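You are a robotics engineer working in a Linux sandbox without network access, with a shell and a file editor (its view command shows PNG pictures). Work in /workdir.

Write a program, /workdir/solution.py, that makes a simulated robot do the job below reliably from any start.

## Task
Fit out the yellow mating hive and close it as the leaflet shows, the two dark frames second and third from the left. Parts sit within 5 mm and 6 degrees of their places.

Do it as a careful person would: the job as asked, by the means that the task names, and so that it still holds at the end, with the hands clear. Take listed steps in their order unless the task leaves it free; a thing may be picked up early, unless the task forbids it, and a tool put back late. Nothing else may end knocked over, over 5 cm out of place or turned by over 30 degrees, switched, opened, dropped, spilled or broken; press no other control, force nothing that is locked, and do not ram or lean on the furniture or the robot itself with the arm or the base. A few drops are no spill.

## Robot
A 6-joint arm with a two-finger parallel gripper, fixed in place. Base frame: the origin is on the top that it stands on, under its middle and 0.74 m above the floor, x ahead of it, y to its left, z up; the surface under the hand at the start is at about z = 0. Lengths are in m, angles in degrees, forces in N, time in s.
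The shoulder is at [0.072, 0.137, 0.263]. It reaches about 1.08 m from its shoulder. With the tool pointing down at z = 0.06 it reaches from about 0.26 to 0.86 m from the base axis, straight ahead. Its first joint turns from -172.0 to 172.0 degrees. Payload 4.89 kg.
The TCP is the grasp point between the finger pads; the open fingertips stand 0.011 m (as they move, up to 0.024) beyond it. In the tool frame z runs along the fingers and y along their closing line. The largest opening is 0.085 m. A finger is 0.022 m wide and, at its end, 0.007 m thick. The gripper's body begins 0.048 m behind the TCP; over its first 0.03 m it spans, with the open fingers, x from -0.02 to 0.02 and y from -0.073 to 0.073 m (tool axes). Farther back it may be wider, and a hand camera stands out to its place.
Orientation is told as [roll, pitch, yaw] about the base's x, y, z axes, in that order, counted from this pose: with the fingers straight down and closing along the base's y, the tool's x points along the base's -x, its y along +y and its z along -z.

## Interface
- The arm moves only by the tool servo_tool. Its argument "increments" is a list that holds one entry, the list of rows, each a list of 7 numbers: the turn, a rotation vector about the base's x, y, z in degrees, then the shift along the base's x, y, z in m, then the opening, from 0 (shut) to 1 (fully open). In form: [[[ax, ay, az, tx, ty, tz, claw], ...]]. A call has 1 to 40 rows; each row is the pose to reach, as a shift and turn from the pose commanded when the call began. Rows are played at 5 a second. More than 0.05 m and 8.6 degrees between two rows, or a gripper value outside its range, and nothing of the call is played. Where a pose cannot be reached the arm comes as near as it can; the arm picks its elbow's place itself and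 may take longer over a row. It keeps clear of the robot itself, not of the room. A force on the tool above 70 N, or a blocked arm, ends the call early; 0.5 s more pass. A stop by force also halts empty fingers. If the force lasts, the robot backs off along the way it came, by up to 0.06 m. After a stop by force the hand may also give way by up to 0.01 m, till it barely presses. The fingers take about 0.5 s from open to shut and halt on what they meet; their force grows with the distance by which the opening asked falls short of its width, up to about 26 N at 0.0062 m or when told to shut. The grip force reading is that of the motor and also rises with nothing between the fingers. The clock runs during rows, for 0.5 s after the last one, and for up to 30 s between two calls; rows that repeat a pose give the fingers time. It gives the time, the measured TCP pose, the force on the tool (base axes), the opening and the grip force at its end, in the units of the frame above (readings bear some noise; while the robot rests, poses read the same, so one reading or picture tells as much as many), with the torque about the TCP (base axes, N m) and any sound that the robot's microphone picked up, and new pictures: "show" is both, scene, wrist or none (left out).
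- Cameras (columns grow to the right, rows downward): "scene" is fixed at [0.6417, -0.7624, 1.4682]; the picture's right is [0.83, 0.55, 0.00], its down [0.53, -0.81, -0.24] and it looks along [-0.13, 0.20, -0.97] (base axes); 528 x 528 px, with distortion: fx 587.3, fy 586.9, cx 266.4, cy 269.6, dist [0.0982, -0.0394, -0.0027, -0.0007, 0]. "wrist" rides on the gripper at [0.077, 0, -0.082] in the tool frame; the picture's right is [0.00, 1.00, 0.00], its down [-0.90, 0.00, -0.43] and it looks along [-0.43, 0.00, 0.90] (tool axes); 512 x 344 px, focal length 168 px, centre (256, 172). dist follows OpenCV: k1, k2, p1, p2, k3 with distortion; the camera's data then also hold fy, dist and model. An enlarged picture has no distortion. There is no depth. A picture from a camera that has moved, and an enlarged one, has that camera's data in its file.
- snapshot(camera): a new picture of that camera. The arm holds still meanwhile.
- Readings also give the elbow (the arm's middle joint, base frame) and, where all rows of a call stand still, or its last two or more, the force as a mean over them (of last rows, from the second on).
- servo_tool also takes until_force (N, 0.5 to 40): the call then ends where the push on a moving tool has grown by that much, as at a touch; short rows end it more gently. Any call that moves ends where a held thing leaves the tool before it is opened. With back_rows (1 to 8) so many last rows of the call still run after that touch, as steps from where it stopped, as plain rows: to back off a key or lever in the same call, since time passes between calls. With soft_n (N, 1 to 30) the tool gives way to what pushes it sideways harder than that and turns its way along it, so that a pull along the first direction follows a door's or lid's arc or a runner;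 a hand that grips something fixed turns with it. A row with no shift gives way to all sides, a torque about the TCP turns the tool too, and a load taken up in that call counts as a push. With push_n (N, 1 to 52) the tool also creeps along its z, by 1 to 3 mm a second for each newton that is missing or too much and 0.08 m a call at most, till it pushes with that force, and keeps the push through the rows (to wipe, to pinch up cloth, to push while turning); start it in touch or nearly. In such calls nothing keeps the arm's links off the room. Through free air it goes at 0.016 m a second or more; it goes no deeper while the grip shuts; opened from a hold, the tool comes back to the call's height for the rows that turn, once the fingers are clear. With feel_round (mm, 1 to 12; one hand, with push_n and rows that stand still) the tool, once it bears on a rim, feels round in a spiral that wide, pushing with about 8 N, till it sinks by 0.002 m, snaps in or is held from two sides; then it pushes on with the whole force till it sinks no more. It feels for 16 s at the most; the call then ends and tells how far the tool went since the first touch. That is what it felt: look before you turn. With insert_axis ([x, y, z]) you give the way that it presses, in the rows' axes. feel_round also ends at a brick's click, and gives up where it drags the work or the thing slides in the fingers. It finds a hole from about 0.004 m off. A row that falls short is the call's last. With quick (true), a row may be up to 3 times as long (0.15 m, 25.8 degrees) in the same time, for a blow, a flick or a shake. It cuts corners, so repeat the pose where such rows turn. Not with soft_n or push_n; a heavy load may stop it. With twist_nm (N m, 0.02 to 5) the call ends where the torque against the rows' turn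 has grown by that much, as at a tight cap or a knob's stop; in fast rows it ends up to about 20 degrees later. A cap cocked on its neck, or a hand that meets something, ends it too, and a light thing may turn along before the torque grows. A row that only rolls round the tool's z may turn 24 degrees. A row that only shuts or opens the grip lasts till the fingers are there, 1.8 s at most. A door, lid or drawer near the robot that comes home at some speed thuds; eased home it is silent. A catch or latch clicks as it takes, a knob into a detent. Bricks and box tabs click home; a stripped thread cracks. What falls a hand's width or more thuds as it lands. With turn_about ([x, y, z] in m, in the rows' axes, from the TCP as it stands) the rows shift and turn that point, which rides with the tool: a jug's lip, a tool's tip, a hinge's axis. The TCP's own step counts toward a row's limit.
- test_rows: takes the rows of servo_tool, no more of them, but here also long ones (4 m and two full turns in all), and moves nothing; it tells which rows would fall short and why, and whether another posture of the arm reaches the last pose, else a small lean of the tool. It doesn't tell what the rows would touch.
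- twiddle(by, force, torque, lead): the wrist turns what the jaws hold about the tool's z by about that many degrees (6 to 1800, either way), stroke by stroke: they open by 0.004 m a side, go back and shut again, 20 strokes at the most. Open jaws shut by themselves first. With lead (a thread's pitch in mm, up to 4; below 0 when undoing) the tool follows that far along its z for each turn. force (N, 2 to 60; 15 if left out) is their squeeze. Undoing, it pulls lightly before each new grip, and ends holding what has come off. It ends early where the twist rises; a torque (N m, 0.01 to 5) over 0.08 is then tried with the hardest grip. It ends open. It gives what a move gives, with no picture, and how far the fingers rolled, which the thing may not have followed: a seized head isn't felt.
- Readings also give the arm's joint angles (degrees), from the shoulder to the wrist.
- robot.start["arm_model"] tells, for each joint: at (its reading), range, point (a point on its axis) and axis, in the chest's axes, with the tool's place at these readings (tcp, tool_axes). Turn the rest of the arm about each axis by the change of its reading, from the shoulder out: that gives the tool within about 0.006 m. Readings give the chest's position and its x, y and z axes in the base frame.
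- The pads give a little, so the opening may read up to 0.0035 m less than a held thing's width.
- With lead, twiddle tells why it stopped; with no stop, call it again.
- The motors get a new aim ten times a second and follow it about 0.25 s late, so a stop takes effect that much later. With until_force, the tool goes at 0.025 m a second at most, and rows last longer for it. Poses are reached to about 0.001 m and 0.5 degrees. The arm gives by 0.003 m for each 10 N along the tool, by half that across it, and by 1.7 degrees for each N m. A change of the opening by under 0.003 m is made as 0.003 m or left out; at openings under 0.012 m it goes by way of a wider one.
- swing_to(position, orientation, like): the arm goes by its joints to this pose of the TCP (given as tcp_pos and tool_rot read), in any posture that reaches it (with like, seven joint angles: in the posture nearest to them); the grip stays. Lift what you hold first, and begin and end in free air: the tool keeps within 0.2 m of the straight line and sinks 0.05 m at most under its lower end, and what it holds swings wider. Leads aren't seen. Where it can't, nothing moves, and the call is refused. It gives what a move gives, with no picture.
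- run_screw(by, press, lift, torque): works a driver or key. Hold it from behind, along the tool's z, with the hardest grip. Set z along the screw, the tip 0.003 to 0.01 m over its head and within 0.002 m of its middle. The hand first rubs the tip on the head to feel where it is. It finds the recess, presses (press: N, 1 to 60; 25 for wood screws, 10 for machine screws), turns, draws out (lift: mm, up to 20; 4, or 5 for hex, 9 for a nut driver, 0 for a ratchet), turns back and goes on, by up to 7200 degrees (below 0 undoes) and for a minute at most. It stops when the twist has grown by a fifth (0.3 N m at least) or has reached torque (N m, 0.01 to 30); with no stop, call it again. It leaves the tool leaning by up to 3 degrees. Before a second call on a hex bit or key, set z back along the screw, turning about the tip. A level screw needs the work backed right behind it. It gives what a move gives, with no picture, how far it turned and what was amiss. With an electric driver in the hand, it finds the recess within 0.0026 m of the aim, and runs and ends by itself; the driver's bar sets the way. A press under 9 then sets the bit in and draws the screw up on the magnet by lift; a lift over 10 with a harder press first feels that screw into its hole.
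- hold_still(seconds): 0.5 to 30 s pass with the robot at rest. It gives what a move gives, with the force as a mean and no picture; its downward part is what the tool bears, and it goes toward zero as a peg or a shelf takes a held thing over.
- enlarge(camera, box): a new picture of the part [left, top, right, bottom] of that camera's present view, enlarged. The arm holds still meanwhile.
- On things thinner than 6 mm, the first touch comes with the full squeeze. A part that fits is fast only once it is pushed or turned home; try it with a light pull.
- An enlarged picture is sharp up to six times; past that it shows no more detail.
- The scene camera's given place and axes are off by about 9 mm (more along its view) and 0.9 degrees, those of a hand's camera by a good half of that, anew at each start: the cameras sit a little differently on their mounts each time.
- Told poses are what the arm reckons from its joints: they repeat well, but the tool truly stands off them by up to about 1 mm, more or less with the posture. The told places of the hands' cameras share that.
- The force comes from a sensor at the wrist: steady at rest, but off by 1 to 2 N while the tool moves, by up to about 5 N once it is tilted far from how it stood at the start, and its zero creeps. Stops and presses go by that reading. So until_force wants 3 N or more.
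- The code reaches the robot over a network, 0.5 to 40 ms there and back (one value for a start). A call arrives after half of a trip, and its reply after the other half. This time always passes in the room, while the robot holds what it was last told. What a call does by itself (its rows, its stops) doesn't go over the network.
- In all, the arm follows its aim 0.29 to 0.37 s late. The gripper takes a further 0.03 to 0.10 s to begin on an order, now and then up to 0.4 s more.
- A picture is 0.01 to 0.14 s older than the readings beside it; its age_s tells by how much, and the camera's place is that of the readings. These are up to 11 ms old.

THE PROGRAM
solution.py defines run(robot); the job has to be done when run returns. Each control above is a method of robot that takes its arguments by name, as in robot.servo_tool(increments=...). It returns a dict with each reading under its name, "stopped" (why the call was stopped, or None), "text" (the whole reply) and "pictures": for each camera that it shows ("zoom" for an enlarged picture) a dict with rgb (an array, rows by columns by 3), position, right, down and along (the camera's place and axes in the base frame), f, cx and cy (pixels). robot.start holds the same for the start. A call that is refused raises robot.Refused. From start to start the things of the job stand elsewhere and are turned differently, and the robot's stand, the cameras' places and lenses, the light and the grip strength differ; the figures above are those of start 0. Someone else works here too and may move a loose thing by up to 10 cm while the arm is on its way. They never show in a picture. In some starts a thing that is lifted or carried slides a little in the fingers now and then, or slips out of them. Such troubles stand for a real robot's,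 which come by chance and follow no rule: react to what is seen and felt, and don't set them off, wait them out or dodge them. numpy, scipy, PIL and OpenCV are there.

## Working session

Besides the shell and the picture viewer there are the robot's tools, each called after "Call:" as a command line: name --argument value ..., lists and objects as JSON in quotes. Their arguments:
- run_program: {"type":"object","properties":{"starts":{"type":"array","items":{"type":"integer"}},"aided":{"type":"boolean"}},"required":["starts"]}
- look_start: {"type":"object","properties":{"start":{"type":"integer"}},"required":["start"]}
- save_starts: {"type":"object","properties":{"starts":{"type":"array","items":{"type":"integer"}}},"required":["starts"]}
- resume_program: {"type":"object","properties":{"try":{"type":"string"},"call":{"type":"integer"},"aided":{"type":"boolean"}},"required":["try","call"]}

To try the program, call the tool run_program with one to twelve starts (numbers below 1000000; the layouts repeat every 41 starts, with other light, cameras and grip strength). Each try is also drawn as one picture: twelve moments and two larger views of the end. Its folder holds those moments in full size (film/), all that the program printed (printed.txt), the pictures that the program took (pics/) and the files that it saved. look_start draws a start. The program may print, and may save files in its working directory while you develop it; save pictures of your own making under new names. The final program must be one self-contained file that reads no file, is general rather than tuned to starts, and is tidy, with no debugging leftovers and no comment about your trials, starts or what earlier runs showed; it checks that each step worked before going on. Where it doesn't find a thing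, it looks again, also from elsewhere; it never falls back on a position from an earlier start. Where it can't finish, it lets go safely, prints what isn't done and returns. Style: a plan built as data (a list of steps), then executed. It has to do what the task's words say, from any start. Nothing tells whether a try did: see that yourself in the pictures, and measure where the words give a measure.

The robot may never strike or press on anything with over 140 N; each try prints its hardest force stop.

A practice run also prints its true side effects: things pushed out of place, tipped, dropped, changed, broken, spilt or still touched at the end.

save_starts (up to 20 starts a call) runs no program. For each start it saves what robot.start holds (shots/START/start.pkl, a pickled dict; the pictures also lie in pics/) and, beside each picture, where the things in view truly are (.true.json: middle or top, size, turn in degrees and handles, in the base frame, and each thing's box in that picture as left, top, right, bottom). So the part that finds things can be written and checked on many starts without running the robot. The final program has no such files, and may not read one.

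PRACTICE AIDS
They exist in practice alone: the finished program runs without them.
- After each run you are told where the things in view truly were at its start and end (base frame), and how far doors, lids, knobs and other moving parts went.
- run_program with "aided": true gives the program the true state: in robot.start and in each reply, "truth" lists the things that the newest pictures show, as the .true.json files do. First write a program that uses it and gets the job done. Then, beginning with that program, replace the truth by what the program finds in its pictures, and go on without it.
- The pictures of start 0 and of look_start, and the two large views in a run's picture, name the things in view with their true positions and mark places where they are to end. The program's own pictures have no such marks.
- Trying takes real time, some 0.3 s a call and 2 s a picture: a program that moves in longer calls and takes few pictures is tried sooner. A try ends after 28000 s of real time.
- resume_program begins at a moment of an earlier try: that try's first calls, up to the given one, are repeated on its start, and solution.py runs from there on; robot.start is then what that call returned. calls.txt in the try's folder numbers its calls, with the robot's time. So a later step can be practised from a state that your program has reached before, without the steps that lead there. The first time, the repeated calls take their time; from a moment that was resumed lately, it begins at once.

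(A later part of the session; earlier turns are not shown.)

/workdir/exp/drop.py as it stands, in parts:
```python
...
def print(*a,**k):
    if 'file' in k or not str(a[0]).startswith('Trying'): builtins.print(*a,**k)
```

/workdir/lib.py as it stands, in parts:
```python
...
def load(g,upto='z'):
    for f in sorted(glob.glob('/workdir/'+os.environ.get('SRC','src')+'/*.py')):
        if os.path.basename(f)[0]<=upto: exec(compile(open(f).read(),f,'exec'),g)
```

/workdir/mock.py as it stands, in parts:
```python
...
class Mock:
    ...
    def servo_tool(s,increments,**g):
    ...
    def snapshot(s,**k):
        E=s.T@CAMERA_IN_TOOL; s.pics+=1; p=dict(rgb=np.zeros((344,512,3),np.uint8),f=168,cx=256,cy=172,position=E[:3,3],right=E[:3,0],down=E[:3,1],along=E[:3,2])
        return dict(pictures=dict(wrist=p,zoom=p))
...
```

```bash
cd /workdir && cp tmp/solution_055.py solution.py && cut -c1-170 runs/063_start9641/printed.txt | head -62
```

```text
0 down 0.1720 0.0182 900.2 [0.5607 0.0503 0.2371] 0.0224 cork [0.628, 0.11, 0.124] y-94.0 t0 roof [0.561, 0.05, 0.131] y42.0 t0  
0 hover 916.2 [0.5613 0.0503 0.2224] 0.0182 cork [0.626, 0.109, 0.124] y-107.0 t0 roof [0.561, 0.05, 0.182] y42.0 t1  
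1 down 0.1714 0.0182 928.9 [0.5607 0.0501 0.2365] 0.0224 cork [0.626, 0.109, 0.124] y-107.0 t0 roof [0.561, 0.05, 0.131] y42.0 t0  
1 hover 944.9 [0.5609 0.0501 0.2231] 0.0182 cork [0.627, 0.109, 0.124] y-107.0 t0 roof [0.561, 0.05, 0.181] y42.0 t0  
2 down 0.1732 0.0182 956.5 [0.5612 0.0508 0.2383] 0.0224 cork [0.627, 0.109, 0.124] y-107.0 t0 roof [0.56, 0.05, 0.131] y42.0 t0  
2 hover 972.7 [0.5604 0.0501 0.2232] 0.0182 cork [0.627, 0.109, 0.124] y-107.0 t0 roof [0.56, 0.05, 0.181] y42.0 t0  
3 down 0.1729 0.0182 984.5 [0.5608 0.05   0.2379] 0.0224 cork [0.627, 0.109, 0.124] y-107.0 t0 roof [0.562, 0.05, 0.131] y42.0 t0  
3 hover 1000.7 [0.5608 0.0501 0.2228] 0.0182 cork [0.627, 0.109, 0.124] y-107.0 t0 roof [0.561, 0.05, 0.181] y42.0 t0  
4 down 0.1731 0.0182 1012.7 [0.5611 0.0502 0.2382] 0.0224 cork [0.627, 0.109, 0.124] y-107.0 t0 roof [0.561, 0.049, 0.131] y42.0 t0  
4 hover 1028.8 [0.5609 0.0502 0.2232] 0.0182 cork [0.627, 0.109, 0.124] y-107.0 t0 roof [0.561, 0.05, 0.182] y42.0 t0  
5 down 0.1726 0.0182 1040.8 [0.5603 0.0498 0.2373] 0.0224 cork [0.627, 0.109, 0.124] y-107.0 t0 roof [0.561, 0.05, 0.131] y42.0 t0  
5 hover 1056.8 [0.5605 0.0503 0.2226] 0.0182 cork [0.628, 0.108, 0.124] y-104.0 t0 roof [0.56, 0.049, 0.181] y42.0 t0  
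6 down 0.1771 0.0182 1068.2 [0.5611 0.0501 0.2425] 0.0224 cork [0.629, 0.11, 0.124] y-104.0 t0 roof [0.561, 0.049, 0.131] y42.0 t0  
6 hover 1084.4 [0.5606 0.0498 0.2223] 0.0182 cork [0.629, 0.11, 0.124] y-104.0 t0 roof [0.56, 0.049, 0.18] y42.0 t0  
7 down 0.1731 0.0182 1096.4 [0.5613 0.0505 0.2383] 0.0224 cork [0.629, 0.11, 0.124] y-104.0 t0 roof [0.561, 0.05, 0.131] y42.0 t0  
7 hover 1112.8 [0.561  0.0505 0.223 ] 0.0182 cork [0.629, 0.11, 0.124] y-104.0 t0 roof [0.561, 0.051, 0.181] y42.0 t0  
8 down 0.1714 0.0182 1124.7 [0.5606 0.0499 0.2365] 0.0224 cork [0.627, 0.109, 0.124] y-107.0 t0 roof [0.561, 0.05, 0.131] y42.0 t0  
8 hover 1140.7 [0.561  0.0504 0.2231] 0.0182 cork [0.627, 0.109, 0.124] y-107.0 t0 roof [0.561, 0.05, 0.175] y42.0 t0  
9 down 0.1795 0.0182 1151.4 [0.5608 0.0502 0.2441] 0.0224 cork [0.627, 0.109, 0.124] y-107.0 t0 roof [0.561, 0.05, 0.131] y42.0 t0  
9 hover 1167.8 [0.5601 0.0503 0.2229] 0.0182 cork [0.627, 0.109, 0.124] y-107.0 t0 roof [0.56, 0.05, 0.18] y42.0 t0  
10 down 0.1735 0.0182 1179.6 [0.561  0.0498 0.2383] 0.0224 cork [0.627, 0.109, 0.124] y-107.0 t0 roof [0.561, 0.05, 0.131] y42.0 t0  
10 hover 1195.8 [0.5607 0.0501 0.223 ] 0.0182 cork [0.627, 0.109, 0.124] y-107.0 t0 roof [0.561, 0.05, 0.181] y42.0 t0  
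11 down 0.1732 0.0182 1207.8 [0.5611 0.0503 0.2387] 0.0224 cork [0.627, 0.109, 0.124] y-107.0 t0 roof [0.561, 0.05, 0.131] y42.0 t0  
11 hover 1224.0 [0.5611 0.0498 0.2228] 0.0182 cork [0.627, 0.109, 0.124] y-107.0 t0 roof [0.562, 0.05, 0.181] y42.0 t0  
12 down 0.1730 0.0182 1235.6 [0.5608 0.0507 0.2376] 0.0224 cork [0.627, 0.109, 0.124] y-107.0 t0 roof [0.561, 0.051, 0.131] y42.0 t0  
12 hover 1251.8 [0.5607 0.0511 0.2227] 0.0182 cork [0.627, 0.109, 0.124] y-107.0 t0 roof [0.561, 0.051, 0.18] y42.0 t0  
13 down 0.1735 0.0182 1263.5 [0.5606 0.0502 0.2381] 0.0224 cork [0.627, 0.109, 0.124] y-107.0 t0 roof [0.562, 0.05, 0.131] y42.0 t0  
13 hover 1279.7 [0.5609 0.0506 0.223 ] 0.0182 cork [0.632, 0.11, 0.124] y-102.0 t0 roof [0.561, 0.05, 0.183] y42.0 t1  
14 down 0.1855 0.0182 1288.9 [0.5614 0.0502 0.2503] 0.0224 cork [0.632, 0.11, 0.124] y-102.0 t0 roof [0.564, 0.05, 0.131] y42.0 t0  
14 hover 1305.5 [0.5611 0.0505 0.2233] 0.0182 cork [0.632, 0.11, 0.124] y-102.0 t0 roof [0.561, 0.05, 0.182] y42.0 t0  
15 down 0.1877 0.0182 1314.5 [0.5607 0.0501 0.2525] 0.0224 cork [0.632, 0.11, 0.124] y-102.0 t0 roof [0.564, 0.05, 0.131] y42.0 t0  
15 hover 1331.1 [0.5611 0.0504 0.2224] 0.0182 cork [0.634, 0.109, 0.124] y-103.0 t0 roof [0.561, 0.05, 0.18] y42.0 t0  
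16 down 0.1872 0.0182 1340.0 [0.5624 0.0503 0.252 ] 0.0224 cork [0.633, 0.11, 0.124] y-103.0 t0 roof [0.563, 0.05, 0.131] y42.0 t0  
16 hover 1356.8 [0.5606 0.0496 0.2235] 0.0182 cork [0.633, 0.11, 0.124] y-103.0 t0 roof [0.561, 0.05, 0.181] y42.0 t0  
17 down 0.1880 0.0182 1365.8 [0.5612 0.0504 0.2534] 0.0224 cork [0.633, 0.11, 0.124] y-104.0 t0 roof [0.564, 0.049, 0.131] y41.0 t0  
17 hover 1382.5 [0.5606 0.0498 0.2224] 0.0182 cork [0.633, 0.11, 0.124] y-104.0 t0 roof [0.561, 0.05, 0.18] y41.0 t0  
18 down 0.1833 0.0182 1391.9 [0.5607 0.0505 0.2483] 0.0224 cork [0.633, 0.11, 0.124] y-104.0 t0 roof [0.562, 0.05, 0.131] y42.0 t0  
18 hover 1408.5 [0.5606 0.0503 0.2232] 0.0182 cork [0.633, 0.11, 0.124] y-104.0 t0 roof [0.561, 0.05, 0.181] y42.0 t0  
19 down 0.1739 0.0182 1420.1 [0.5614 0.0501 0.2389] 0.0224 cork [0.633, 0.11, 0.124] y-104.0 t0 roof [0.562, 0.05, 0.131] y42.0 t0  
19 hover 1436.3 [0.5607 0.0508 0.2228] 0.0182 cork [0.633, 0.11, 0.124] y-104.0 t0 roof [0.56, 0.05, 0.18] y42.0 t0  
20 down 0.1820 0.0182 1445.8 [0.5614 0.0501 0.247 ] 0.0224 cork [0.633, 0.11, 0.124] y-104.0 t0 roof [0.562, 0.05, 0.131] y42.0 t0  
20 hover 1462.2 [0.5611 0.0505 0.2232] 0.0182 cork [0.633, 0.109, 0.124] y-104.0 t0 roof [0.561, 0.05, 0.181] y42.0 t0  
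21 down 0.1729 0.0182 1474.1 [0.5619 0.0506 0.2379] 0.0224 cork [0.633, 0.109, 0.124] y-104.0 t0 roof [0.562, 0.05, 0.131] y42.0 t0  
21 hover 1490.3 [0.561  0.0502 0.2225] 0.0182 cork [0.633, 0.109, 0.124] y-104.0 t0 roof [0.561, 0.05, 0.18] y42.0 t0  
22 down 0.1735 0.0182 1501.7 [0.5613 0.0502 0.2386] 0.0224 cork [0.633, 0.109, 0.124] y-104.0 t0 roof [0.561, 0.05, 0.131] y42.0 t0  
22 hover 1517.9 [0.5611 0.0509 0.2225] 0.0182 cork [0.632, 0.11, 0.124] y-104.0 t0 roof [0.561, 0.05, 0.175] y42.0 t0  
23 down 0.1786 0.0182 1528.8 [0.5611 0.0501 0.2435] 0.0224 cork [0.632, 0.11, 0.124] y-104.0 t0 roof [0.561, 0.05, 0.131] y42.0 t0  
23 hover 1545.2 [0.5612 0.0501 0.223 ] 0.0182 cork [0.632, 0.109, 0.124] y-104.0 t0 roof [0.561, 0.05, 0.181] y42.0 t0  
24 down 0.1733 0.0182 1557.0 [0.5606 0.05   0.2382] 0.0224 cork [0.632, 0.109, 0.124] y-104.0 t0 roof [0.561, 0.05, 0.131] y42.0 t0  
24 hover 1573.2 [0.5607 0.05   0.2227] 0.0182 cork [0.632, 0.109, 0.124] y-104.0 t0 roof [0.561, 0.05, 0.181] y42.0 t0  
25 down 0.1728 0.0182 1585.0 [0.5609 0.0502 0.2382] 0.0224 cork [0.632, 0.109, 0.124] y-104.0 t0 roof [0.562, 0.05, 0.131] y42.0 t0  
25 hover 1601.2 [0.5609 0.0504 0.2227] 0.0182 cork [0.632, 0.109, 0.124] y-104.0 t0 roof [0.561, 0.05, 0.181] y42.0 t0  
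26 down 0.1729 0.0182 1613.1 [0.5613 0.0504 0.2384] 0.0224 cork [0.632, 0.109, 0.124] y-104.0 t0 roof [0.561, 0.05, 0.131] y42.0 t0  
26 hover 1629.3 [0.5605 0.0502 0.2231] 0.0182 cork [0.632, 0.109, 0.124] y-104.0 t0 roof [0.56, 0.05, 0.182] y42.0 t0  
27 down 0.1722 0.0182 1641.0 [0.5613 0.0503 0.2373] 0.0224 cork [0.632, 0.109, 0.124] y-104.0 t0 roof [0.561, 0.05, 0.131] y42.0 t0  
27 hover 1657.2 [0.5614 0.0505 0.2222] 0.0182 cork [0.632, 0.109, 0.124] y-104.0 t0 roof [0.561, 0.05, 0.18] y42.0 t0  
28 down 0.1728 0.0182 1669.2 [0.5609 0.0504 0.2378] 0.0224 cork [0.632, 0.109, 0.124] y-104.0 t0 roof [0.561, 0.05, 0.131] y42.0 t0  
28 hover 1685.2 [0.561  0.0504 0.2228] 0.0182 cork [0.632, 0.109, 0.124] y-104.0 t0 roof [0.561, 0.05, 0.181] y42.0 t0  
29 down 0.1731 0.0182 1697.3 [0.5605 0.0504 0.2377] 0.0224 cork [0.632, 0.109, 0.124] y-104.0 t0 roof [0.561, 0.05, 0.131] y42.0 t0  
29 hover 1713.2 [0.5609 0.051  0.2231] 0.0182 cork [0.632, 0.109, 0.124] y-104.0 t0 roof [0.561, 0.051, 0.181] y42.0 t0  
30 down 0.1733 0.0182 1724.8 [0.561  0.0502 0.2384] 0.0224 cork [0.632, 0.109, 0.124] y-104.0 t0 roof [0.561, 0.05, 0.131] y42.0 t0  
30 hover 1741.2 [0.561  0.0507 0.223 ] 0.0182 cork [0.632, 0.109, 0.124] y-104.0 t0 roof [0.561, 0.051, 0.178] y42.0 t0  
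```

```bash
cd /workdir && cat > solution.py <<'E'
import numpy as np
def run(robot):
    state=dict(p=np.array(robot.start["tcp_pos"]),claw=0.0,r=robot.start,T={})
    def move(goal,speed,**k):
        d=np.array(goal)-state['p']; n=int(np.linalg.norm(d)/(speed*0.2))+(3 if speed>0.03 else 1)
        pc=np.minimum(np.minimum(np.arange(1,n+1),np.arange(n,0,-1)),3 if speed>0.03 else 1); s=np.cumsum(pc)/pc.sum()
        rows=[[0,0,0,*(d*x),state['claw']] for x in [*s,1.0]]
        r=robot.servo_tool(increments=[np.array(rows).tolist()],**k); state['p']=np.array(r['tcp_pos']); state['r']=r
        return r['stopped']
    def tell(tag):
        r=robot.snapshot(camera="wrist"); T={t['name']:t for t in r.get('truth',[])}
        new={k:(T[k]['centre'],T[k]['yaw'],T[k]['tilt']) for k in('feed hole cork','crown board','mating hive body','queen cage') if k in T}
        ch=' | '.join(f"{k.split()[-1]} {v}" for k,v in new.items() if state['T'].get(k)!=v); state['T'].update(new)
        R=T.get('hive roof',{})
        print(tag,state['r']['time'],np.round(state['p'],4),state['r']['ft_force'],R.get('centre'),R.get('tilt'),'CHANGED' if ch else '',ch)
        return T
    hover=state['p'].copy(); low=hover-[0,0,0.05]; van=np.array([0.686,-0.165,0.272])
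    for i in range(16):
        s=move(low+[0,0,0.006],0.012,until_force=4); tell(f'{i} near')
        s=s or move(low-[0,0,0.003],0.006,until_force=4); tell(f'{i} press')
        z=state['p'].copy()
        state['claw']=0.0225/0.085; move(z,0.01); T=tell(f'{i} open')
        if 'feed hole cork' in T and T['feed hole cork']['centre'][2]>0.126: return
        move([z[0],z[1],low[2]],0.01,until_force=4); state['claw']=0; move(state['p'],0.01); move(state['p'],0.01); tell(f'{i} grip')
        move(hover,0.022,until_force=12); tell(f'{i} lift')
        if state['r']['grip_width']<0.012: return
        move(van,0.13); tell(f'{i} van'); move(hover,0.13); tell(f'{i} hover')
        if state['r']['grip_width']<0.012: return
E
```

```text
(no output)
```

Call:
resume_program --try "056_start9641" --call 346 --aided true

```text
start 9641: the program ran to its end; ended at 1242 s after 256 calls; force stops 0; side effects: nuc roof is still touched; picture: runs/064_start9641/film.png
truly, at the start (base frame, m): mating hive body middle [0.57, 0.033, 0.059], turned 42.0 degrees; pale wax frame middle [0.249, -0.29, 0.06], turned 48.0 degrees; dark comb frame middle [0.369, -0.156, 0.06], turned 48.0 degrees; dark comb frame middle [0.279, -0.256, 0.06], turned 48.0 degrees; pale wax frame middle [0.339, -0.19, 0.06], turned 48.0 degrees; pale wax frame middle [0.399, -0.123, 0.06], turned 48.0 degrees; bee candy block middle [0.786, 0.166, 0.053], turned 76.0 degrees; bee candy block middle [0.848, 0.285, 0.053], turned -16.0 degrees; entrance slide middle [0.875, 0.239, 0.025], turned -102.0 degrees; hive feeder middle [0.707, 0.163, 0.056], turned 45.0 degrees; queen excluder middle [0.309, -0.223, 0.057], turned 48.0 degrees; crown board middle [0.824, 0.029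, 0.019], turned 52.0 degrees; queen cage middle [0.759, 0.104, 0.037], turned -31.0 degrees; feed hole cork middle [0.731, 0.314, 0.011], turned -104.0 degrees; hive roof middle [0.43, -0.382, 0.038], turned 43.0 degrees; frame board middle [0.39, -0.267, 0.049], turned 48.0 degrees
truly, at the end (base frame, m): mating hive body middle [0.573, 0.035, 0.059], turned 42.0 degrees; entrance slide middle [0.587, -0.032, 0.038], turned 42.0 degrees; hive roof middle [0.56, 0.049, 0.181], turned 42.0 degrees; mating hive leaflet middle [0.344, 0.315, 0.133], turned 39.0 degrees; feeder board middle [0.845, 0.181, 0.027], turned 45.0 degrees; frame board middle [0.391, -0.267, 0.049], turned 48.0 degrees
.131] 0  
11 lift 1146.3 [0.5606 0.0502 0.2229] [1.4, 0.7, -2.7] [0.56, 0.05, 0.181] 0  
11 van 1149.7 [ 0.6864 -0.1651  0.2721] [1.1, 1.0, -2.3] [0.686, -0.166, 0.23] 0  
11 hover 1153.0 [0.5609 0.05   0.2231] [1.6, 0.4, -2.1] [0.56, 0.049, 0.181] 0  
12 near 1157.8 [0.5613 0.0504 0.1788] [1.2, 0.9, -1.6] [0.561, 0.05, 0.137] 0  
12 press 1160.1 [0.5612 0.0505 0.1727] [1.1, 1.0, -0.8] [0.561, 0.05, 0.131] 0  
12 open 1161.5 [0.5612 0.0505 0.1726] [1.2, 0.8, 0.9] [0.561, 0.05, 0.131] 0  
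12 grip 1165.1 [0.5611 0.0505 0.1727] [-1.3, 1.3, 6.9] [0.561, 0.05, 0.131] 0  
12 lift 1168.5 [0.561  0.0502 0.2229] [1.7, 1.0, -2.4] [0.56, 0.05, 0.181] 0  
12 van 1171.8 [ 0.6865 -0.1651  0.2724] [1.1, 0.5, -2.2] [0.686, -0.165, 0.231] 0  
12 hover 1175.2 [0.5602 0.0503 0.2224] [2.0, -0.2, -1.5] [0.56, 0.05, 0.181] 0  
13 near 1179.9 [0.5614 0.0503 0.1793] [1.1, 0.8, -1.7] [0.561, 0.05, 0.137] 0  
13 press 1182.3 [0.5613 0.0502 0.1727] [1.1, 0.5, -1.4] [0.561, 0.05, 0.131] 0  
13 open 1183.6 [0.5614 0.0502 0.1727] [1.5, 0.7, 1.2] [0.561, 0.05, 0.131] 0  
13 grip 1187.2 [0.5614 0.0503 0.1727] [0.6, 0.1, 1.1] [0.561, 0.05, 0.131] 0  
13 lift 1190.6 [0.5609 0.0505 0.2231] [1.6, 0.8, -2.3] [0.56, 0.05, 0.181] 0  
13 van 1194.0 [ 0.6863 -0.1652  0.2722] [1.7, 0.9, -1.8] [0.686, -0.166, 0.23] 0  
13 hover 1197.3 [0.5607 0.0502 0.223 ] [1.6, 0.1, -2.4] [0.56, 0.05, 0.181] 0  
14 near 1202.1 [0.5612 0.0504 0.1784] [1.3, 0.6, -1.5] [0.561, 0.05, 0.137] 0  
14 press 1204.4 [0.561  0.0502 0.1729] [1.2, 0.5, -0.9] [0.56, 0.05, 0.131] 0  
14 open 1205.8 [0.5611 0.0502 0.1729] [1.5, 0.6, 1.1] [0.561, 0.05, 0.131] 0  
14 grip 1209.4 [0.5611 0.0503 0.1729] [1.5, 0.6, 2.0] [0.56, 0.05, 0.131] 0  
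14 lift 1212.8 [0.5604 0.0504 0.2221] [1.2, 0.2, -2.6] [0.56, 0.05, 0.18] 0  
14 van 1216.1 [ 0.6862 -0.1656  0.2724] [1.3, 1.3, -2.0] [0.686, -0.166, 0.231] 0  
14 hover 1219.5 [0.5612 0.0507 0.2227] [1.7, 0.2, -1.8] [0.561, 0.05, 0.181] 0  
15 near 1224.2 [0.5611 0.0501 0.1794] [1.4, 0.3, -2.0] [0.561, 0.05, 0.137] 0  
15 press 1226.6 [0.561  0.0501 0.1729] [1.5, 0.2, -1.1] [0.561, 0.05, 0.131] 0  
15 open 1227.9 [0.561  0.0501 0.1729] [1.8, 0.7, 1.3] [0.561, 0.05, 0.131] 0  
15 grip 1231.5 [0.561  0.0501 0.173 ] [0.9, 1.3, 2.9] [0.561, 0.05, 0.131] 0  
15 lift 1234.9 [0.5606 0.0502 0.2225] [1.2, 0.3, -2.5] [0.56, 0.05, 0.181] 0  
15 van 1238.3 [ 0.6868 -0.1648  0.2718] [0.3, 0.8, -2.1] [0.686, -0.165, 0.23] 0  
15 hover 1241.6 [0.5607 0.0498 0.2236] [1.5, 0.6, -1.4] [0.56, 0.049, 0.181] 0
```

```bash
cd /workdir && cp tmp/solution_055.py solution.py && cut -c1-260 runs/064_start9641/printed.txt
```

```text
0 near 892.8 [0.5611 0.0501 0.1787] [0.6, 0.4, -2.4] [0.561, 0.05, 0.138] 0 CHANGED cork ([0.628, 0.11, 0.124], -94.0, 0) | board ([0.561, 0.05, 0.124], 42.0, 0) | body ([0.573, 0.036, 0.059], 42.0, 0)
0 press 895.3 [0.5613 0.0501 0.1722] [0.9, 1.2, -1.5] [0.561, 0.05, 0.131] 0  
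0 open 896.5 [0.5613 0.0501 0.1722] [0.9, 0.8, 0.4] [0.561, 0.05, 0.131] 0  
0 grip 900.1 [0.5614 0.0502 0.173 ] [-0.4, 1.7, 3.3] [0.561, 0.05, 0.131] 0  
0 lift 903.5 [0.5605 0.0503 0.2225] [0.4, 1.2, -3.3] [0.56, 0.05, 0.18] 0  
0 van 906.8 [ 0.6862 -0.1655  0.2717] [0.3, 1.3, -2.7] [0.685, -0.166, 0.23] 0 CHANGED cage ([0.524, 0.016, 0.106], -55.0, 0)
0 hover 910.2 [0.5615 0.0506 0.2237] [0.8, 0.2, -2.9] [0.561, 0.05, 0.182] 0  
1 near 914.9 [0.5608 0.05   0.1784] [0.9, 0.9, -2.3] [0.56, 0.049, 0.136] 0  
1 press 917.2 [0.561  0.05   0.1732] [0.7, 0.2, -1.6] [0.56, 0.049, 0.131] 0  
1 open 918.4 [0.561  0.05   0.1732] [0.9, 0.8, 0.8] [0.56, 0.049, 0.131] 0  
1 grip 922.0 [0.561  0.0501 0.1732] [1.4, 1.5, 0.4] [0.56, 0.049, 0.131] 0  
1 lift 925.4 [0.5606 0.0502 0.2224] [0.8, 0.5, -2.8] [0.56, 0.05, 0.18] 0  
1 van 928.7 [ 0.6863 -0.1652  0.2721] [0.7, 1.3, -2.8] [0.686, -0.166, 0.23] 0  
1 hover 932.1 [0.5604 0.0502 0.2233] [1.4, 1.0, -2.5] [0.56, 0.05, 0.181] 0  
2 near 936.9 [0.5617 0.0501 0.1784] [0.7, 1.4, -2.2] [0.561, 0.05, 0.136] 0  
2 press 939.2 [0.5612 0.0506 0.1732] [0.6, 1.3, -1.4] [0.561, 0.05, 0.131] 0  
2 open 940.5 [0.5613 0.0506 0.1732] [1.2, 1.4, 0.5] [0.561, 0.05, 0.131] 0  
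2 grip 944.2 [0.5613 0.0506 0.1732] [0.5, 1.8, 2.4] [0.561, 0.05, 0.131] 0  
2 lift 947.5 [0.5612 0.0499 0.2229] [0.6, 1.3, -2.9] [0.561, 0.05, 0.18] 0  
2 van 950.9 [ 0.686  -0.1647  0.2713] [0.9, 1.4, -2.5] [0.685, -0.165, 0.225] 0  
2 hover 954.2 [0.561  0.0502 0.2232] [1.6, 0.6, -2.4] [0.56, 0.049, 0.177] 0  
3 near 959.0 [0.5611 0.0499 0.179 ] [1.0, 0.7, -2.2] [0.561, 0.049, 0.132] 0  
3 press 960.5 [0.5611 0.0498 0.1774] [0.7, 0.8, -2.2] [0.561, 0.049, 0.131] 0  
3 open 961.9 [0.5611 0.0498 0.1774] [1.0, 1.0, 0.6] [0.561, 0.049, 0.131] 0  
3 grip 965.9 [0.5613 0.05   0.1729] [0.3, 1.0, 0.9] [0.561, 0.049, 0.131] 0  
3 lift 969.3 [0.5613 0.0507 0.2225] [1.1, 0.9, -2.7] [0.561, 0.05, 0.181] 0  
3 van 972.6 [ 0.686  -0.1653  0.2723] [0.4, 1.2, -2.7] [0.685, -0.166, 0.23] 0  
3 hover 976.0 [0.561 0.05  0.223] [1.3, 0.7, -2.2] [0.56, 0.049, 0.181] 0  
4 near 980.8 [0.5608 0.0507 0.179 ] [0.8, 1.2, -1.9] [0.56, 0.05, 0.137] 0  
4 press 983.1 [0.5609 0.0508 0.1729] [0.9, 0.6, -1.2] [0.56, 0.05, 0.131] 0  
4 open 984.5 [0.561  0.0508 0.1729] [0.7, 0.5, 0.7] [0.56, 0.05, 0.131] 0  
4 grip 988.1 [0.5609 0.0508 0.173 ] [-0.9, 1.2, 4.2] [0.56, 0.05, 0.131] 0  
4 lift 991.4 [0.5608 0.0502 0.2227] [1.0, 0.8, -3.0] [0.56, 0.049, 0.181] 0  
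4 van 994.8 [ 0.6865 -0.165   0.2724] [0.8, 1.0, -2.5] [0.686, -0.166, 0.23] 0  
4 hover 998.1 [0.5605 0.0497 0.2228] [1.2, 0.2, -2.1] [0.56, 0.049, 0.181] 0  
5 near 1002.9 [0.5611 0.0503 0.1788] [1.3, 0.8, -1.9] [0.561, 0.05, 0.137] 0  
5 press 1005.2 [0.5614 0.0504 0.173 ] [1.1, 0.6, -1.5] [0.561, 0.05, 0.131] 0  
5 open 1006.6 [0.5614 0.0504 0.1729] [1.2, 0.8, 0.9] [0.561, 0.05, 0.131] 0  
5 grip 1010.2 [0.5614 0.0504 0.173 ] [1.8, 1.1, 1.0] [0.561, 0.05, 0.131] 0  
5 lift 1013.5 [0.5605 0.0502 0.2227] [1.0, 1.0, -2.9] [0.56, 0.05, 0.174] 0  
5 van 1016.9 [ 0.6863 -0.1655  0.2719] [0.9, 0.9, -2.6] [0.686, -0.166, 0.224] 0  
5 hover 1020.3 [0.5615 0.0504 0.2229] [1.1, 0.8, -2.2] [0.561, 0.05, 0.174] 0  
6 near 1025.0 [0.5609 0.0504 0.1794] [1.3, 0.8, -1.5] [0.56, 0.05, 0.131] 0  
6 press 1026.2 [0.5609 0.0504 0.1794] [1.2, 1.1, -1.8] [0.56, 0.05, 0.131] 0  
6 open 1027.8 [0.5609 0.0504 0.1794] [1.1, 0.8, 1.0] [0.56, 0.05, 0.131] 0  
6 grip 1032.0 [0.5611 0.0504 0.173 ] [1.5, 1.1, 1.0] [0.56, 0.05, 0.131] 0  
6 lift 1035.3 [0.5603 0.0505 0.2229] [0.8, 1.4, -3.1] [0.56, 0.05, 0.181] 0  
6 van 1038.7 [ 0.6861 -0.1648  0.2717] [0.9, 1.2, -2.1] [0.686, -0.165, 0.23] 0  
6 hover 1042.0 [0.5613 0.0502 0.2231] [1.3, 0.3, -2.1] [0.561, 0.049, 0.181] 0  
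7 near 1046.8 [0.5609 0.0493 0.1789] [1.2, 0.6, -1.6] [0.56, 0.049, 0.137] 0  
7 press 1049.1 [0.5608 0.0504 0.1729] [1.1, 0.6, -1.9] [0.56, 0.05, 0.131] 0 CHANGED cork ([0.628, 0.11, 0.124], -95.0, 0)
7 open 1050.3 [0.5608 0.0504 0.1729] [1.3, 1.0, 0.3] [0.56, 0.05, 0.131] 0  
7 grip 1053.9 [0.5608 0.0505 0.1729] [-0.1, 1.7, 3.6] [0.56, 0.05, 0.131] 0  
7 lift 1057.3 [0.5607 0.0499 0.2233] [0.9, 1.0, -3.0] [0.56, 0.049, 0.181] 0  
7 van 1060.6 [ 0.6866 -0.165   0.2713] [0.9, 1.1, -2.4] [0.686, -0.166, 0.229] 0  
7 hover 1064.0 [0.5609 0.0506 0.2237] [1.7, 0.6, -2.1] [0.56, 0.05, 0.182] 0  
8 near 1068.7 [0.5614 0.0507 0.1779] [0.9, 0.6, -2.2] [0.561, 0.05, 0.136] 0  
8 press 1070.9 [0.5607 0.0501 0.1727] [1.2, 0.6, -1.2] [0.56, 0.05, 0.131] 0  
8 open 1072.3 [0.5607 0.05   0.1727] [1.0, 0.9, 0.8] [0.56, 0.05, 0.131] 0  
8 grip 1075.9 [0.5607 0.0501 0.1727] [0.8, 1.0, 0.8] [0.56, 0.05, 0.131] 0  
8 lift 1079.2 [0.561  0.0505 0.2236] [1.4, 0.6, -2.4] [0.56, 0.05, 0.182] 0  
8 van 1082.6 [ 0.6862 -0.1654  0.2712] [1.4, 0.9, -2.2] [0.685, -0.166, 0.229] 0  
8 hover 1086.0 [0.5605 0.0503 0.2231] [1.5, 0.6, -2.3] [0.56, 0.05, 0.181] 0  
9 near 1090.7 [0.561  0.0502 0.179 ] [1.4, 0.8, -2.2] [0.56, 0.05, 0.137] 0  
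9 press 1093.0 [0.5613 0.0505 0.173 ] [1.5, 0.7, -1.5] [0.561, 0.05, 0.131] 0  
9 open 1094.8 [0.5613 0.0505 0.173 ] [1.5, 0.7, 0.1] [0.561, 0.05, 0.131] 0  
9 grip 1098.4 [0.5615 0.0506 0.1725] [1.3, 1.0, 0.2] [0.561, 0.05, 0.132] 0 CHANGED cork ([0.621, 0.104, 0.124], -108.0, 5) | board ([0.561, 0.049, 0.124], 42.0, 0) | body ([0.573, 0.035, 0.059], 42.0, 0)
9 lift 1101.7 [0.5603 0.0503 0.2232] [1.2, 0.5, -2.6] [0.56, 0.049, 0.183] 1 CHANGED cork ([0.62, 0.104, 0.124], -107.0, 5)
9 van 1105.1 [ 0.686  -0.1656  0.2715] [1.1, 0.9, -2.5] [0.685, -0.166, 0.231] 1 CHANGED cage ([0.524, 0.015, 0.106], -63.0, 0)
9 hover 1108.5 [0.5614 0.0504 0.2238] [1.6, 0.8, -2.5] [0.561, 0.05, 0.183] 1  
10 near 1113.2 [0.5608 0.0498 0.178 ] [1.5, 0.6, -1.8] [0.56, 0.049, 0.138] 1  
10 press 1115.6 [0.5609 0.0506 0.1717] [0.2, -0.5, 1.9] [0.561, 0.05, 0.131] 0 CHANGED cork ([0.621, 0.104, 0.124], -107.0, 5)
10 open 1117.0 [0.5612 0.0508 0.1707] [1.4, 0.4, 1.4] [0.561, 0.05, 0.131] 0 CHANGED cork ([0.62, 0.104, 0.124], -106.0, 5)
10 grip 1120.8 [0.5612 0.0507 0.1726] [2.1, 0.9, 0.9] [0.561, 0.05, 0.131] 0 CHANGED cork ([0.621, 0.105, 0.124], -104.0, 1)
10 lift 1124.1 [0.5608 0.05   0.2231] [1.1, 0.7, -2.4] [0.56, 0.049, 0.181] 0 CHANGED cork ([0.621, 0.104, 0.124], -104.0, 1)
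10 van 1127.5 [ 0.686  -0.1656  0.2717] [1.0, 0.8, -1.9] [0.685, -0.166, 0.23] 0  
10 hover 1130.8 [0.5611 0.0509 0.2231] [1.7, 0.4, -2.2] [0.561, 0.05, 0.181] 0  
11 near 1135.6 [0.5612 0.0504 0.1784] [1.1, 0.9, -1.5] [0.56, 0.05, 0.137] 0  
11 press 1138.0 [0.5602 0.05   0.1726] [1.1, 0.8, -1.8] [0.56, 0.049, 0.131] 0 CHANGED cork ([0.621, 0.104, 0.124], -105.0, 1)
11 open 1139.4 [0.5602 0.05   0.1726] [1.3, 0.6, 0.8] [0.56, 0.049, 0.131] 0  
11 grip 1143.0 [0.5602 0.05   0.1727] [1.6, 0.4, 0.8] [0.56, 0.049, 0.131] 0  
11 lift 1146.3 [0.5606 0.0502 0.2229] [1.4, 0.7, -2.7] [0.56, 0.05, 0.181] 0  
11 van 1149.7 [ 0.6864 -0.1651  0.2721] [1.1, 1.0, -2.3] [0.686, -0.166, 0.23] 0  
11 hover 1153.0 [0.5609 0.05   0.2231] [1.6, 0.4, -2.1] [0.56, 0.049, 0.181] 0  
12 near 1157.8 [0.5613 0.0504 0.1788] [1.2, 0.9, -1.6] [0.561, 0.05, 0.137] 0  
12 press 1160.1 [0.5612 0.0505 0.1727] [1.1, 1.0, -0.8] [0.561, 0.05, 0.131] 0  
12 open 1161.5 [0.5612 0.0505 0.1726] [1.2, 0.8, 0.9] [0.561, 0.05, 0.131] 0  
12 grip 1165.1 [0.5611 0.0505 0.1727] [-1.3, 1.3, 6.9] [0.561, 0.05, 0.131] 0  
12 lift 1168.5 [0.561  0.0502 0.2229] [1.7, 1.0, -2.4] [0.56, 0.05, 0.181] 0  
12 van 1171.8 [ 0.6865 -0.1651  0.2724] [1.1, 0.5, -2.2] [0.686, -0.165, 0.231] 0  
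12 hover 1175.2 [0.5602 0.0503 0.2224] [2.0, -0.2, -1.5] [0.56, 0.05, 0.181] 0  
13 near 1179.9 [0.5614 0.0503 0.1793] [1.1, 0.8, -1.7] [0.561, 0.05, 0.137] 0  
13 press 1182.3 [0.5613 0.0502 0.1727] [1.1, 0.5, -1.4] [0.561, 0.05, 0.131] 0  
13 open 1183.6 [0.5614 0.0502 0.1727] [1.5, 0.7, 1.2] [0.561, 0.05, 0.131] 0  
13 grip 1187.2 [0.5614 0.0503 0.1727] [0.6, 0.1, 1.1] [0.561, 0.05, 0.131] 0  
13 lift 1190.6 [0.5609 0.0505 0.2231] [1.6, 0.8, -2.3] [0.56, 0.05, 0.181] 0  
13 van 1194.0 [ 0.6863 -0.1652  0.2722] [1.7, 0.9, -1.8] [0.686, -0.166, 0.23] 0  
13 hover 1197.3 [0.5607 0.0502 0.223 ] [1.6, 0.1, -2.4] [0.56, 0.05, 0.181] 0  
14 near 1202.1 [0.5612 0.0504 0.1784] [1.3, 0.6, -1.5] [0.561, 0.05, 0.137] 0  
14 press 1204.4 [0.561  0.0502 0.1729] [1.2, 0.5, -0.9] [0.56, 0.05, 0.131] 0  
14 open 1205.8 [0.5611 0.0502 0.1729] [1.5, 0.6, 1.1] [0.561, 0.05, 0.131] 0  
14 grip 1209.4 [0.5611 0.0503 0.1729] [1.5, 0.6, 2.0] [0.56, 0.05, 0.131] 0  
14 lift 1212.8 [0.5604 0.0504 0.2221] [1.2, 0.2, -2.6] [0.56, 0.05, 0.18] 0  
14 van 1216.1 [ 0.6862 -0.1656  0.2724] [1.3, 1.3, -2.0] [0.686, -0.166, 0.231] 0  
14 hover 1219.5 [0.5612 0.0507 0.2227] [1.7, 0.2, -1.8] [0.561, 0.05, 0.181] 0  
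15 near 1224.2 [0.5611 0.0501 0.1794] [1.4, 0.3, -2.0] [0.561, 0.05, 0.137] 0  
15 press 1226.6 [0.561  0.0501 0.1729] [1.5, 0.2, -1.1] [0.561, 0.05, 0.131] 0  
15 open 1227.9 [0.561  0.0501 0.1729] [1.8, 0.7, 1.3] [0.561, 0.05, 0.131] 0  
15 grip 1231.5 [0.561  0.0501 0.173 ] [0.9, 1.3, 2.9] [0.561, 0.05, 0.131] 0  
15 lift 1234.9 [0.5606 0.0502 0.2225] [1.2, 0.3, -2.5] [0.56, 0.05, 0.181] 0  
15 van 1238.3 [ 0.6868 -0.1648  0.2718] [0.3, 0.8, -2.1] [0.686, -0.165, 0.23] 0  
15 hover 1241.6 [0.5607 0.0498 0.2236] [1.5, 0.6, -1.4] [0.56, 0.049, 0.181] 0  
```

```bash
cd /workdir && python - <<'E'
import glob,cv2,numpy as np
F=sorted(glob.glob('runs/064_start9641/pics/*wrist.png')); print(len(F),F[:3])
F=F[-112:]
ims=[]
for c in (8,9,10):
    im=cv2.imread(F[c*7+5])[0:130,0:170]; im=cv2.resize(im,None,fx=4,fy=4,interpolation=cv2.INTER_CUBIC); cv2.putText(im,f'cycle {c}',(400,30),0,1,(255,0,255),2); ims.append(im)
cv2.imwrite('tmp/a.png',np.hstack(ims))
E
python - <<'E'
import json,glob
T=json.load(open(glob.glob('/workdir/shots/0/pics/*scene.true.json')[0])); T=T if isinstance(T,list) else T['things']
for t in T:
    if any(k in t['name'] for k in('cork','roof','crown','cage','body')): print(t)
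E
```

```text
112 ['runs/064_start9641/pics/393_wrist.png', 'runs/064_start9641/pics/395_wrist.png', 'runs/064_start9641/pics/397_wrist.png']
{'name': 'mating hive body', 'centre': [0.46, -0.33, 0.059], 'size': [0.25, 0.162, 0.118], 'yaw': 0.0, 'tilt': 0, 'foot_top_z': [0.0, 0.119], 'box': [247, 185, 361, 291]}
{'name': 'crown board', 'centre': [0.643, -0.524, 0.019], 'size': [0.24, 0.115, 0.022], 'yaw': -161.0, 'tilt': 0, 'foot_top_z': [0.008, 0.03], 'box': [264, 317, 369, 387]}
{'name': 'queen cage', 'centre': [0.745, -0.295, 0.037], 'size': [0.022, 0.022, 0.058], 'yaw': 34.0, 'tilt': 0, 'foot_top_z': [0.008, 0.066], 'box': [397, 290, 409, 301]}
{'name': 'feed hole cork', 'centre': [0.915, -0.357, 0.019], 'size': [0.032, 0.032, 0.021], 'yaw': 179.0, 'tilt': 0, 'foot_top_z': [0.008, 0.029], 'box': [440, 350, 455, 364]}
{'name': 'hive roof', 'centre': [0.132, -0.506, 0.039], 'size': [0.268, 0.143, 0.062], 'yaw': -5.0, 'tilt': 0, 'foot_top_z': [0.008, 0.07], 'box': [94, 180, 212, 289]}
```

View /workdir/tmp/a.png

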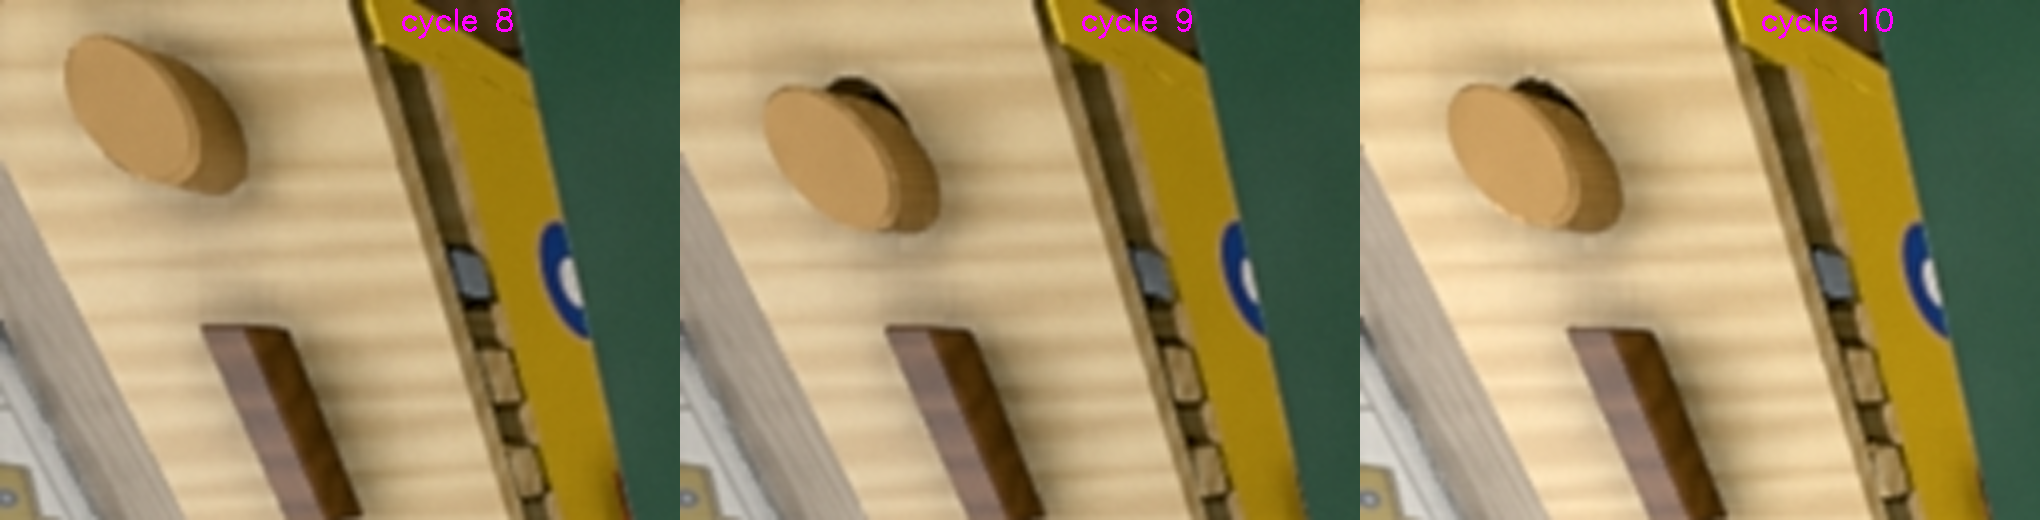

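```bash
cd /workdir && cat > exp/land.py <<'E'
import numpy as np, collections
VARS=VARIANTS
def run(robot):
    state=dict(p=np.array(robot.start["tcp_pos"]),claw=0.0,r=robot.start,T=None)
    def move(goal,speed,**k):
        d=np.array(goal)-state['p']; n=int(np.linalg.norm(d)/(speed*0.2))+(3 if speed>0.03 else 1)
        pc=np.minimum(np.minimum(np.arange(1,n+1),np.arange(n,0,-1)),3 if speed>0.03 else 1); s=np.cumsum(pc)/pc.sum()
        rows=[[0,0,0,*(d*x),state['claw']] for x in [*s,1.0]]
        r=robot.servo_tool(increments=[np.array(rows).tolist()],**k); state['p']=np.array(r['tcp_pos']); state['r']=r
        return r['stopped']
    n=collections.Counter(); ev=collections.Counter()
    def tell(tag,z=0):
        r=robot.snapshot(camera="wrist"); T={t['name']:t for t in r.get('truth',[])}
        c=T['feed hole cork']; new=np.array([*c['centre'],c['yaw']/1000,c['tilt']/1000]); n[tag]+=1; big=False
        if state['T'] is not None and np.abs(new-state['T']).max()>1e-4:
            ev[tag]+=1; print(tag,n[tag],round(z,4),np.round((new-state['T'])*1000),'roof',T['hive roof']['centre'],T['hive roof']['tilt'],T['mating hive body']['centre'])
            big=np.abs(new-state['T'])[:3].max()>0.0035
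        state['T']=new
        return big,T
    hover=state['p'].copy(); low=hover-[0,0,0.05]
    move(low+[0,0,0.006],0.012,until_force=4); tell('start')
    for i in range(CYCLES):
        for name,(speed,force) in VARS.items():
            move(low-[0,0,0.004],speed,until_force=force); z=state['p'].copy()
            move(z+[0,0,0.005],0.012); big,T=tell(name,z[2])
            if not big and z[2]>low[2]+0.002:
                move(z,0.004); state['claw']=0.0225/0.085; move(z,0.01); move(low+[0,0,0.0005],0.01,until_force=4); state['claw']=0; move(state['p'],0.01); move(state['p'],0.01)
                move(low+[0,0,0.005],0.012); big,T=tell('regrip')
            if big or state['r']['grip_width']<0.012:
                print('END',dict(n),dict(ev)); return
    print('END',dict(n),dict(ev))
E
sed -e 's/=VARIANTS/={"gentle":(0.002,3),"normal":(0.006,4),"hard":(0.012,10)}/' -e 's/CYCLES/50/' exp/land.py > solution.py
```

```text
(no output)
```

Call:
resume_program --try "056_start9641" --call 346 --aided true

```text
start 9641: the program ran to its end; ended at 1491 s after 452 calls; force stops 0; side effects: nuc roof is still touched; picture: runs/065_start9641/film.png
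truly, at the start (base frame, m): mating hive body middle [0.57, 0.033, 0.059], turned 42.0 degrees; pale wax frame middle [0.249, -0.29, 0.06], turned 48.0 degrees; dark comb frame middle [0.369, -0.156, 0.06], turned 48.0 degrees; dark comb frame middle [0.279, -0.256, 0.06], turned 48.0 degrees; pale wax frame middle [0.339, -0.19, 0.06], turned 48.0 degrees; pale wax frame middle [0.399, -0.123, 0.06], turned 48.0 degrees; bee candy block middle [0.786, 0.166, 0.053], turned 76.0 degrees; bee candy block middle [0.848, 0.285, 0.053], turned -16.0 degrees; entrance slide middle [0.875, 0.239, 0.025], turned -102.0 degrees; hive feeder middle [0.707, 0.163, 0.056], turned 45.0 degrees; queen excluder middle [0.309, -0.223, 0.057], turned 48.0 degrees; crown board middle [0.824, 0.029, 0.019], turned 52.0 degrees; queen cage middle [0.759, 0.104, 0.037], turned -31.0 degrees; feed hole cork middle [0.731, 0.314, 0.011], turned -104.0 degrees; hive roof middle [0.43, -0.382, 0.038], turned 43.0 degrees; frame board middle [0.39, -0.267, 0.049], turned 48.0 degrees
truly, at the end (base frame, m): mating hive body middle [0.574, 0.035, 0.059], turned 42.0 degrees; entrance slide middle [0.587, -0.032, 0.038], turned 42.0 degrees; hive roof middle [0.56, 0.05, 0.134], turned 42.0 degrees; mating hive leaflet middle [0.344, 0.315, 0.133], turned 39.0 degrees; feeder board middle [0.845, 0.181, 0.027], turned 45.0 degrees; frame board middle [0.391, -0.267, 0.049], turned 48.0 degrees
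normal 1 0.172 [ -1.   0.   0. -10.   0.] roof [0.56, 0.049, 0.137] 0 [0.574, 0.035, 0.059]
gentle 2 0.1705 [ 2. -1.  0.  0.  0.] roof [0.56, 0.05, 0.136] 0 [0.574, 0.035, 0.059]
END {'start': 1, 'gentle': 50, 'normal': 50, 'hard': 50} {'normal': 1, 'gentle': 1}
```

```bash
cd /workdir && cp tmp/solution_055.py solution.py && ls runs/*/log.pkl | wc -l && cat exp/log.py | head -60 && python - <<'E'
import glob,pickle,numpy as np
for f in sorted(glob.glob('runs/*/log.pkl')):
    try: L=pickle.load(open(f,'rb'))[0]
    except Exception as e: continue
    if not isinstance(L,list) or not L or not isinstance(L[0],dict) or 'state' not in L[0]: continue
    seq=[]
    for l in L:
        T={t['name']:t for t in l.get('truth') or []}
        c=T.get('feed hole cork'); r=T.get('hive roof'); h=T.get('mating hive body')
        if c and h and c['centre'][2]>0.12 and c['centre'][2]<0.135:
            on=r is not None and abs(r['centre'][2]-0.131)<0.004 and np.hypot(*(np.array(r['centre'])-c['centre'])[:2])<0.12
            seq.append((on,np.array([*c['centre'],c['yaw']/1000,c['tilt']/1000,*h['centre'][:2]]),r))
    a=[s for s in seq if not s[0]]; b=[s for s in seq if s[0]]
    if a and b: print(f[5:-8],np.round((b[-1][1]-a[-1][1])*1000).astype(int),a[-1][1][2],b[-1][2]['centre'][2],b[-1][2].get('foot_top_z'))
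E
```

```text
96
# ---- dev tail: logging
import pickle as _pk, time as _tm, traceback as _tb
_KN={'mating hive body':'hive','pale wax frame':'pale frame','dark comb frame':'dark frame','bee candy block':'candy block','entrance slide':'entrance slide','hive feeder':'feeder','queen excluder':'excluder','crown board':'crown board','queen cage':'queen cage','feed hole cork':'cork','hive roof':'roof','mating hive leaflet':'leaflet'}
class _D: n=0; t=0.0; truth={}; views=[]; states=[]; t0=_tm.time(); f=None; bench=None; gains=None; resume=None; stop=None; last=None; cap=4000
def _log(*a):
    print('%4d %5.0f %5.0f'%(_D.n,_D.t,_tm.time()-_D.t0),*a,file=_D.f,flush=True)
def _f(a,k=1,p=1): return '['+' '.join(('%.'+str(p)+'f')%(x*k) for x in np.ravel(a))+']'
def _note_truth(r):
    new={}
    for t in r.get('truth') or []:
        if t['name'] in _KN and 'centre' in t: new.setdefault(_KN[t['name']],[]).append(t)
    if r.get('pictures') or _D.n==0:
        for n,ts in new.items():
            old=[o for o in _D.truth.get(n,[]) if all(np.linalg.norm(np.subtract(o['centre'],t['centre']))>0.01 for t in ts)]
            for t in ts:
                t['n']=_D.n; b=_D.bench
                if b and _D.truth.get(n) and not (b.load and b.load.name==n):
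                    o=min(_D.truth[n],key=lambda o:np.linalg.norm(np.subtract(o['centre'],t['centre']))); d=np.subtract(t['centre'],o['centre'])
                    if np.linalg.norm(d)>0.004 and _D.last!=n: _log(' MOVED',n,_f(d,1e3,0),'yaw',o.get('yaw'),t.get('yaw'),'tilt',t.get('tilt'),'since',o['n'])
            _D.truth[n]=(ts+old)[:KINDS[n].count+(KINDS[n].count>1)]
def _err(thing,pose=None):
    pose=thing.pose if pose is None else pose
    ts=_D.truth.get(thing.name)
    if not ts or pose is None: return ''
    m=apply(pose,thing.shape.middle); t=min(ts,key=lambda t:np.linalg.norm(m-t['centre']))
    per=360/thing.kind.turns
    dy=(heading(pose[:3,0])-t.get('yaw',np.nan)+per/2)%per-per/2
    return 'err%s%s dyaw %.1f tilt %.1f/%.1f'%('' if t['n']>=_D.n-1 else '(old)',_f(m-t['centre'],1e3),dy if thing.kind.turns<3 else 0,angle_between(pose[:3,2],(0,0,1)),t.get('tilt',np.nan))
class _Robot:
    def __init__(s,r): s.r=r; s.start=r.start; s.Refused=r.Refused; _note_truth(r.start)
    def __getattr__(s,name):
        def call(**k):
            _D.n+=1
            if _tm.time()-_D.t0>_D.cap: raise RuntimeError('dev time cap')
            r=getattr(s.r,name)(**k); _D.t=r.get('time',_D.t); _note_truth(r)
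            if name=='servo_tool':
                rows=np.array(k['increments'][0]); g={a:b for a,b in k.items() if a!='increments'}
                odd=[l for l in r['text'].split('\n') if not l.startswith('stopped') and any(w in l.lower() for w in ('sound','heard','leant','short','left the','slid','thud','click'))]
                _log('   servo',len(rows),_f(rows[-1,3:6],1e3,0),g or '','z %.1f'%(r['tcp_pos'][2]*1e3),'F',_f(r['ft_force']),'w %.1f g %.0f'%(r['grip_width']*1e3,r['grasp_force']),'STOP '+str(r['stopped']) if r.get('stopped') else '',*odd)
            return r
        return call
def _wrap(name,after=None,before=None,owner=None):
    old=getattr(owner,name) if owner else globals()[name]
    def new(*a,**k):
        if before: before(*a,**k)
        t=_tm.time(); r=old(*a,**k)
        if after: after(r,_tm.time()-t,*a,**k)
        return r
    if owner: setattr(owner,name,new)
    else: globals()[name]=new
def _state(b):
    return dict(n=_D.n,things=[(t.name,t.pose,t.seat) for t in b.things],homes=[t.home for t in b.things],called=[b.things.index(t) for t in b.called],corr=b.camera.correction.copy(),gains=_D.gains,home=b.leaflet_home,opening=b.arm.opening,
                load=b.things.index(b.load) if b.load else None,load_pose=b.load_pose,load_width=b.load_width,tool=b.arm.pose,joints=b.arm.joints,width=b.arm.width,focal=b.camera.focal)
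def _pic(v,dt,b,*a,**k):
    v.id=len(_D.views)
    _D.views.append(dict(png=cv2.imencode('.png',v.rgb)[1],f=v.focal,centre=v.centre,mount=v.mount,state=_state(b),truth={n:list(t) for n,t in _D.truth.items()}))
    _log('  pic',v.id,'zoom %.1f'%(v.focal/b.camera.focal),'eye',_f(v.mount[:3,3],1e3,0))
_wrap('picture',_pic,owner=Bench)
_wrap('make_palette',lambda r,dt,g:setattr(_D,'gains',g))
_Q=[]Traceback (most recent call last):
  File "<stdin>", line 8, in <module>
TypeError: string indices must be integers, not 'str'
```

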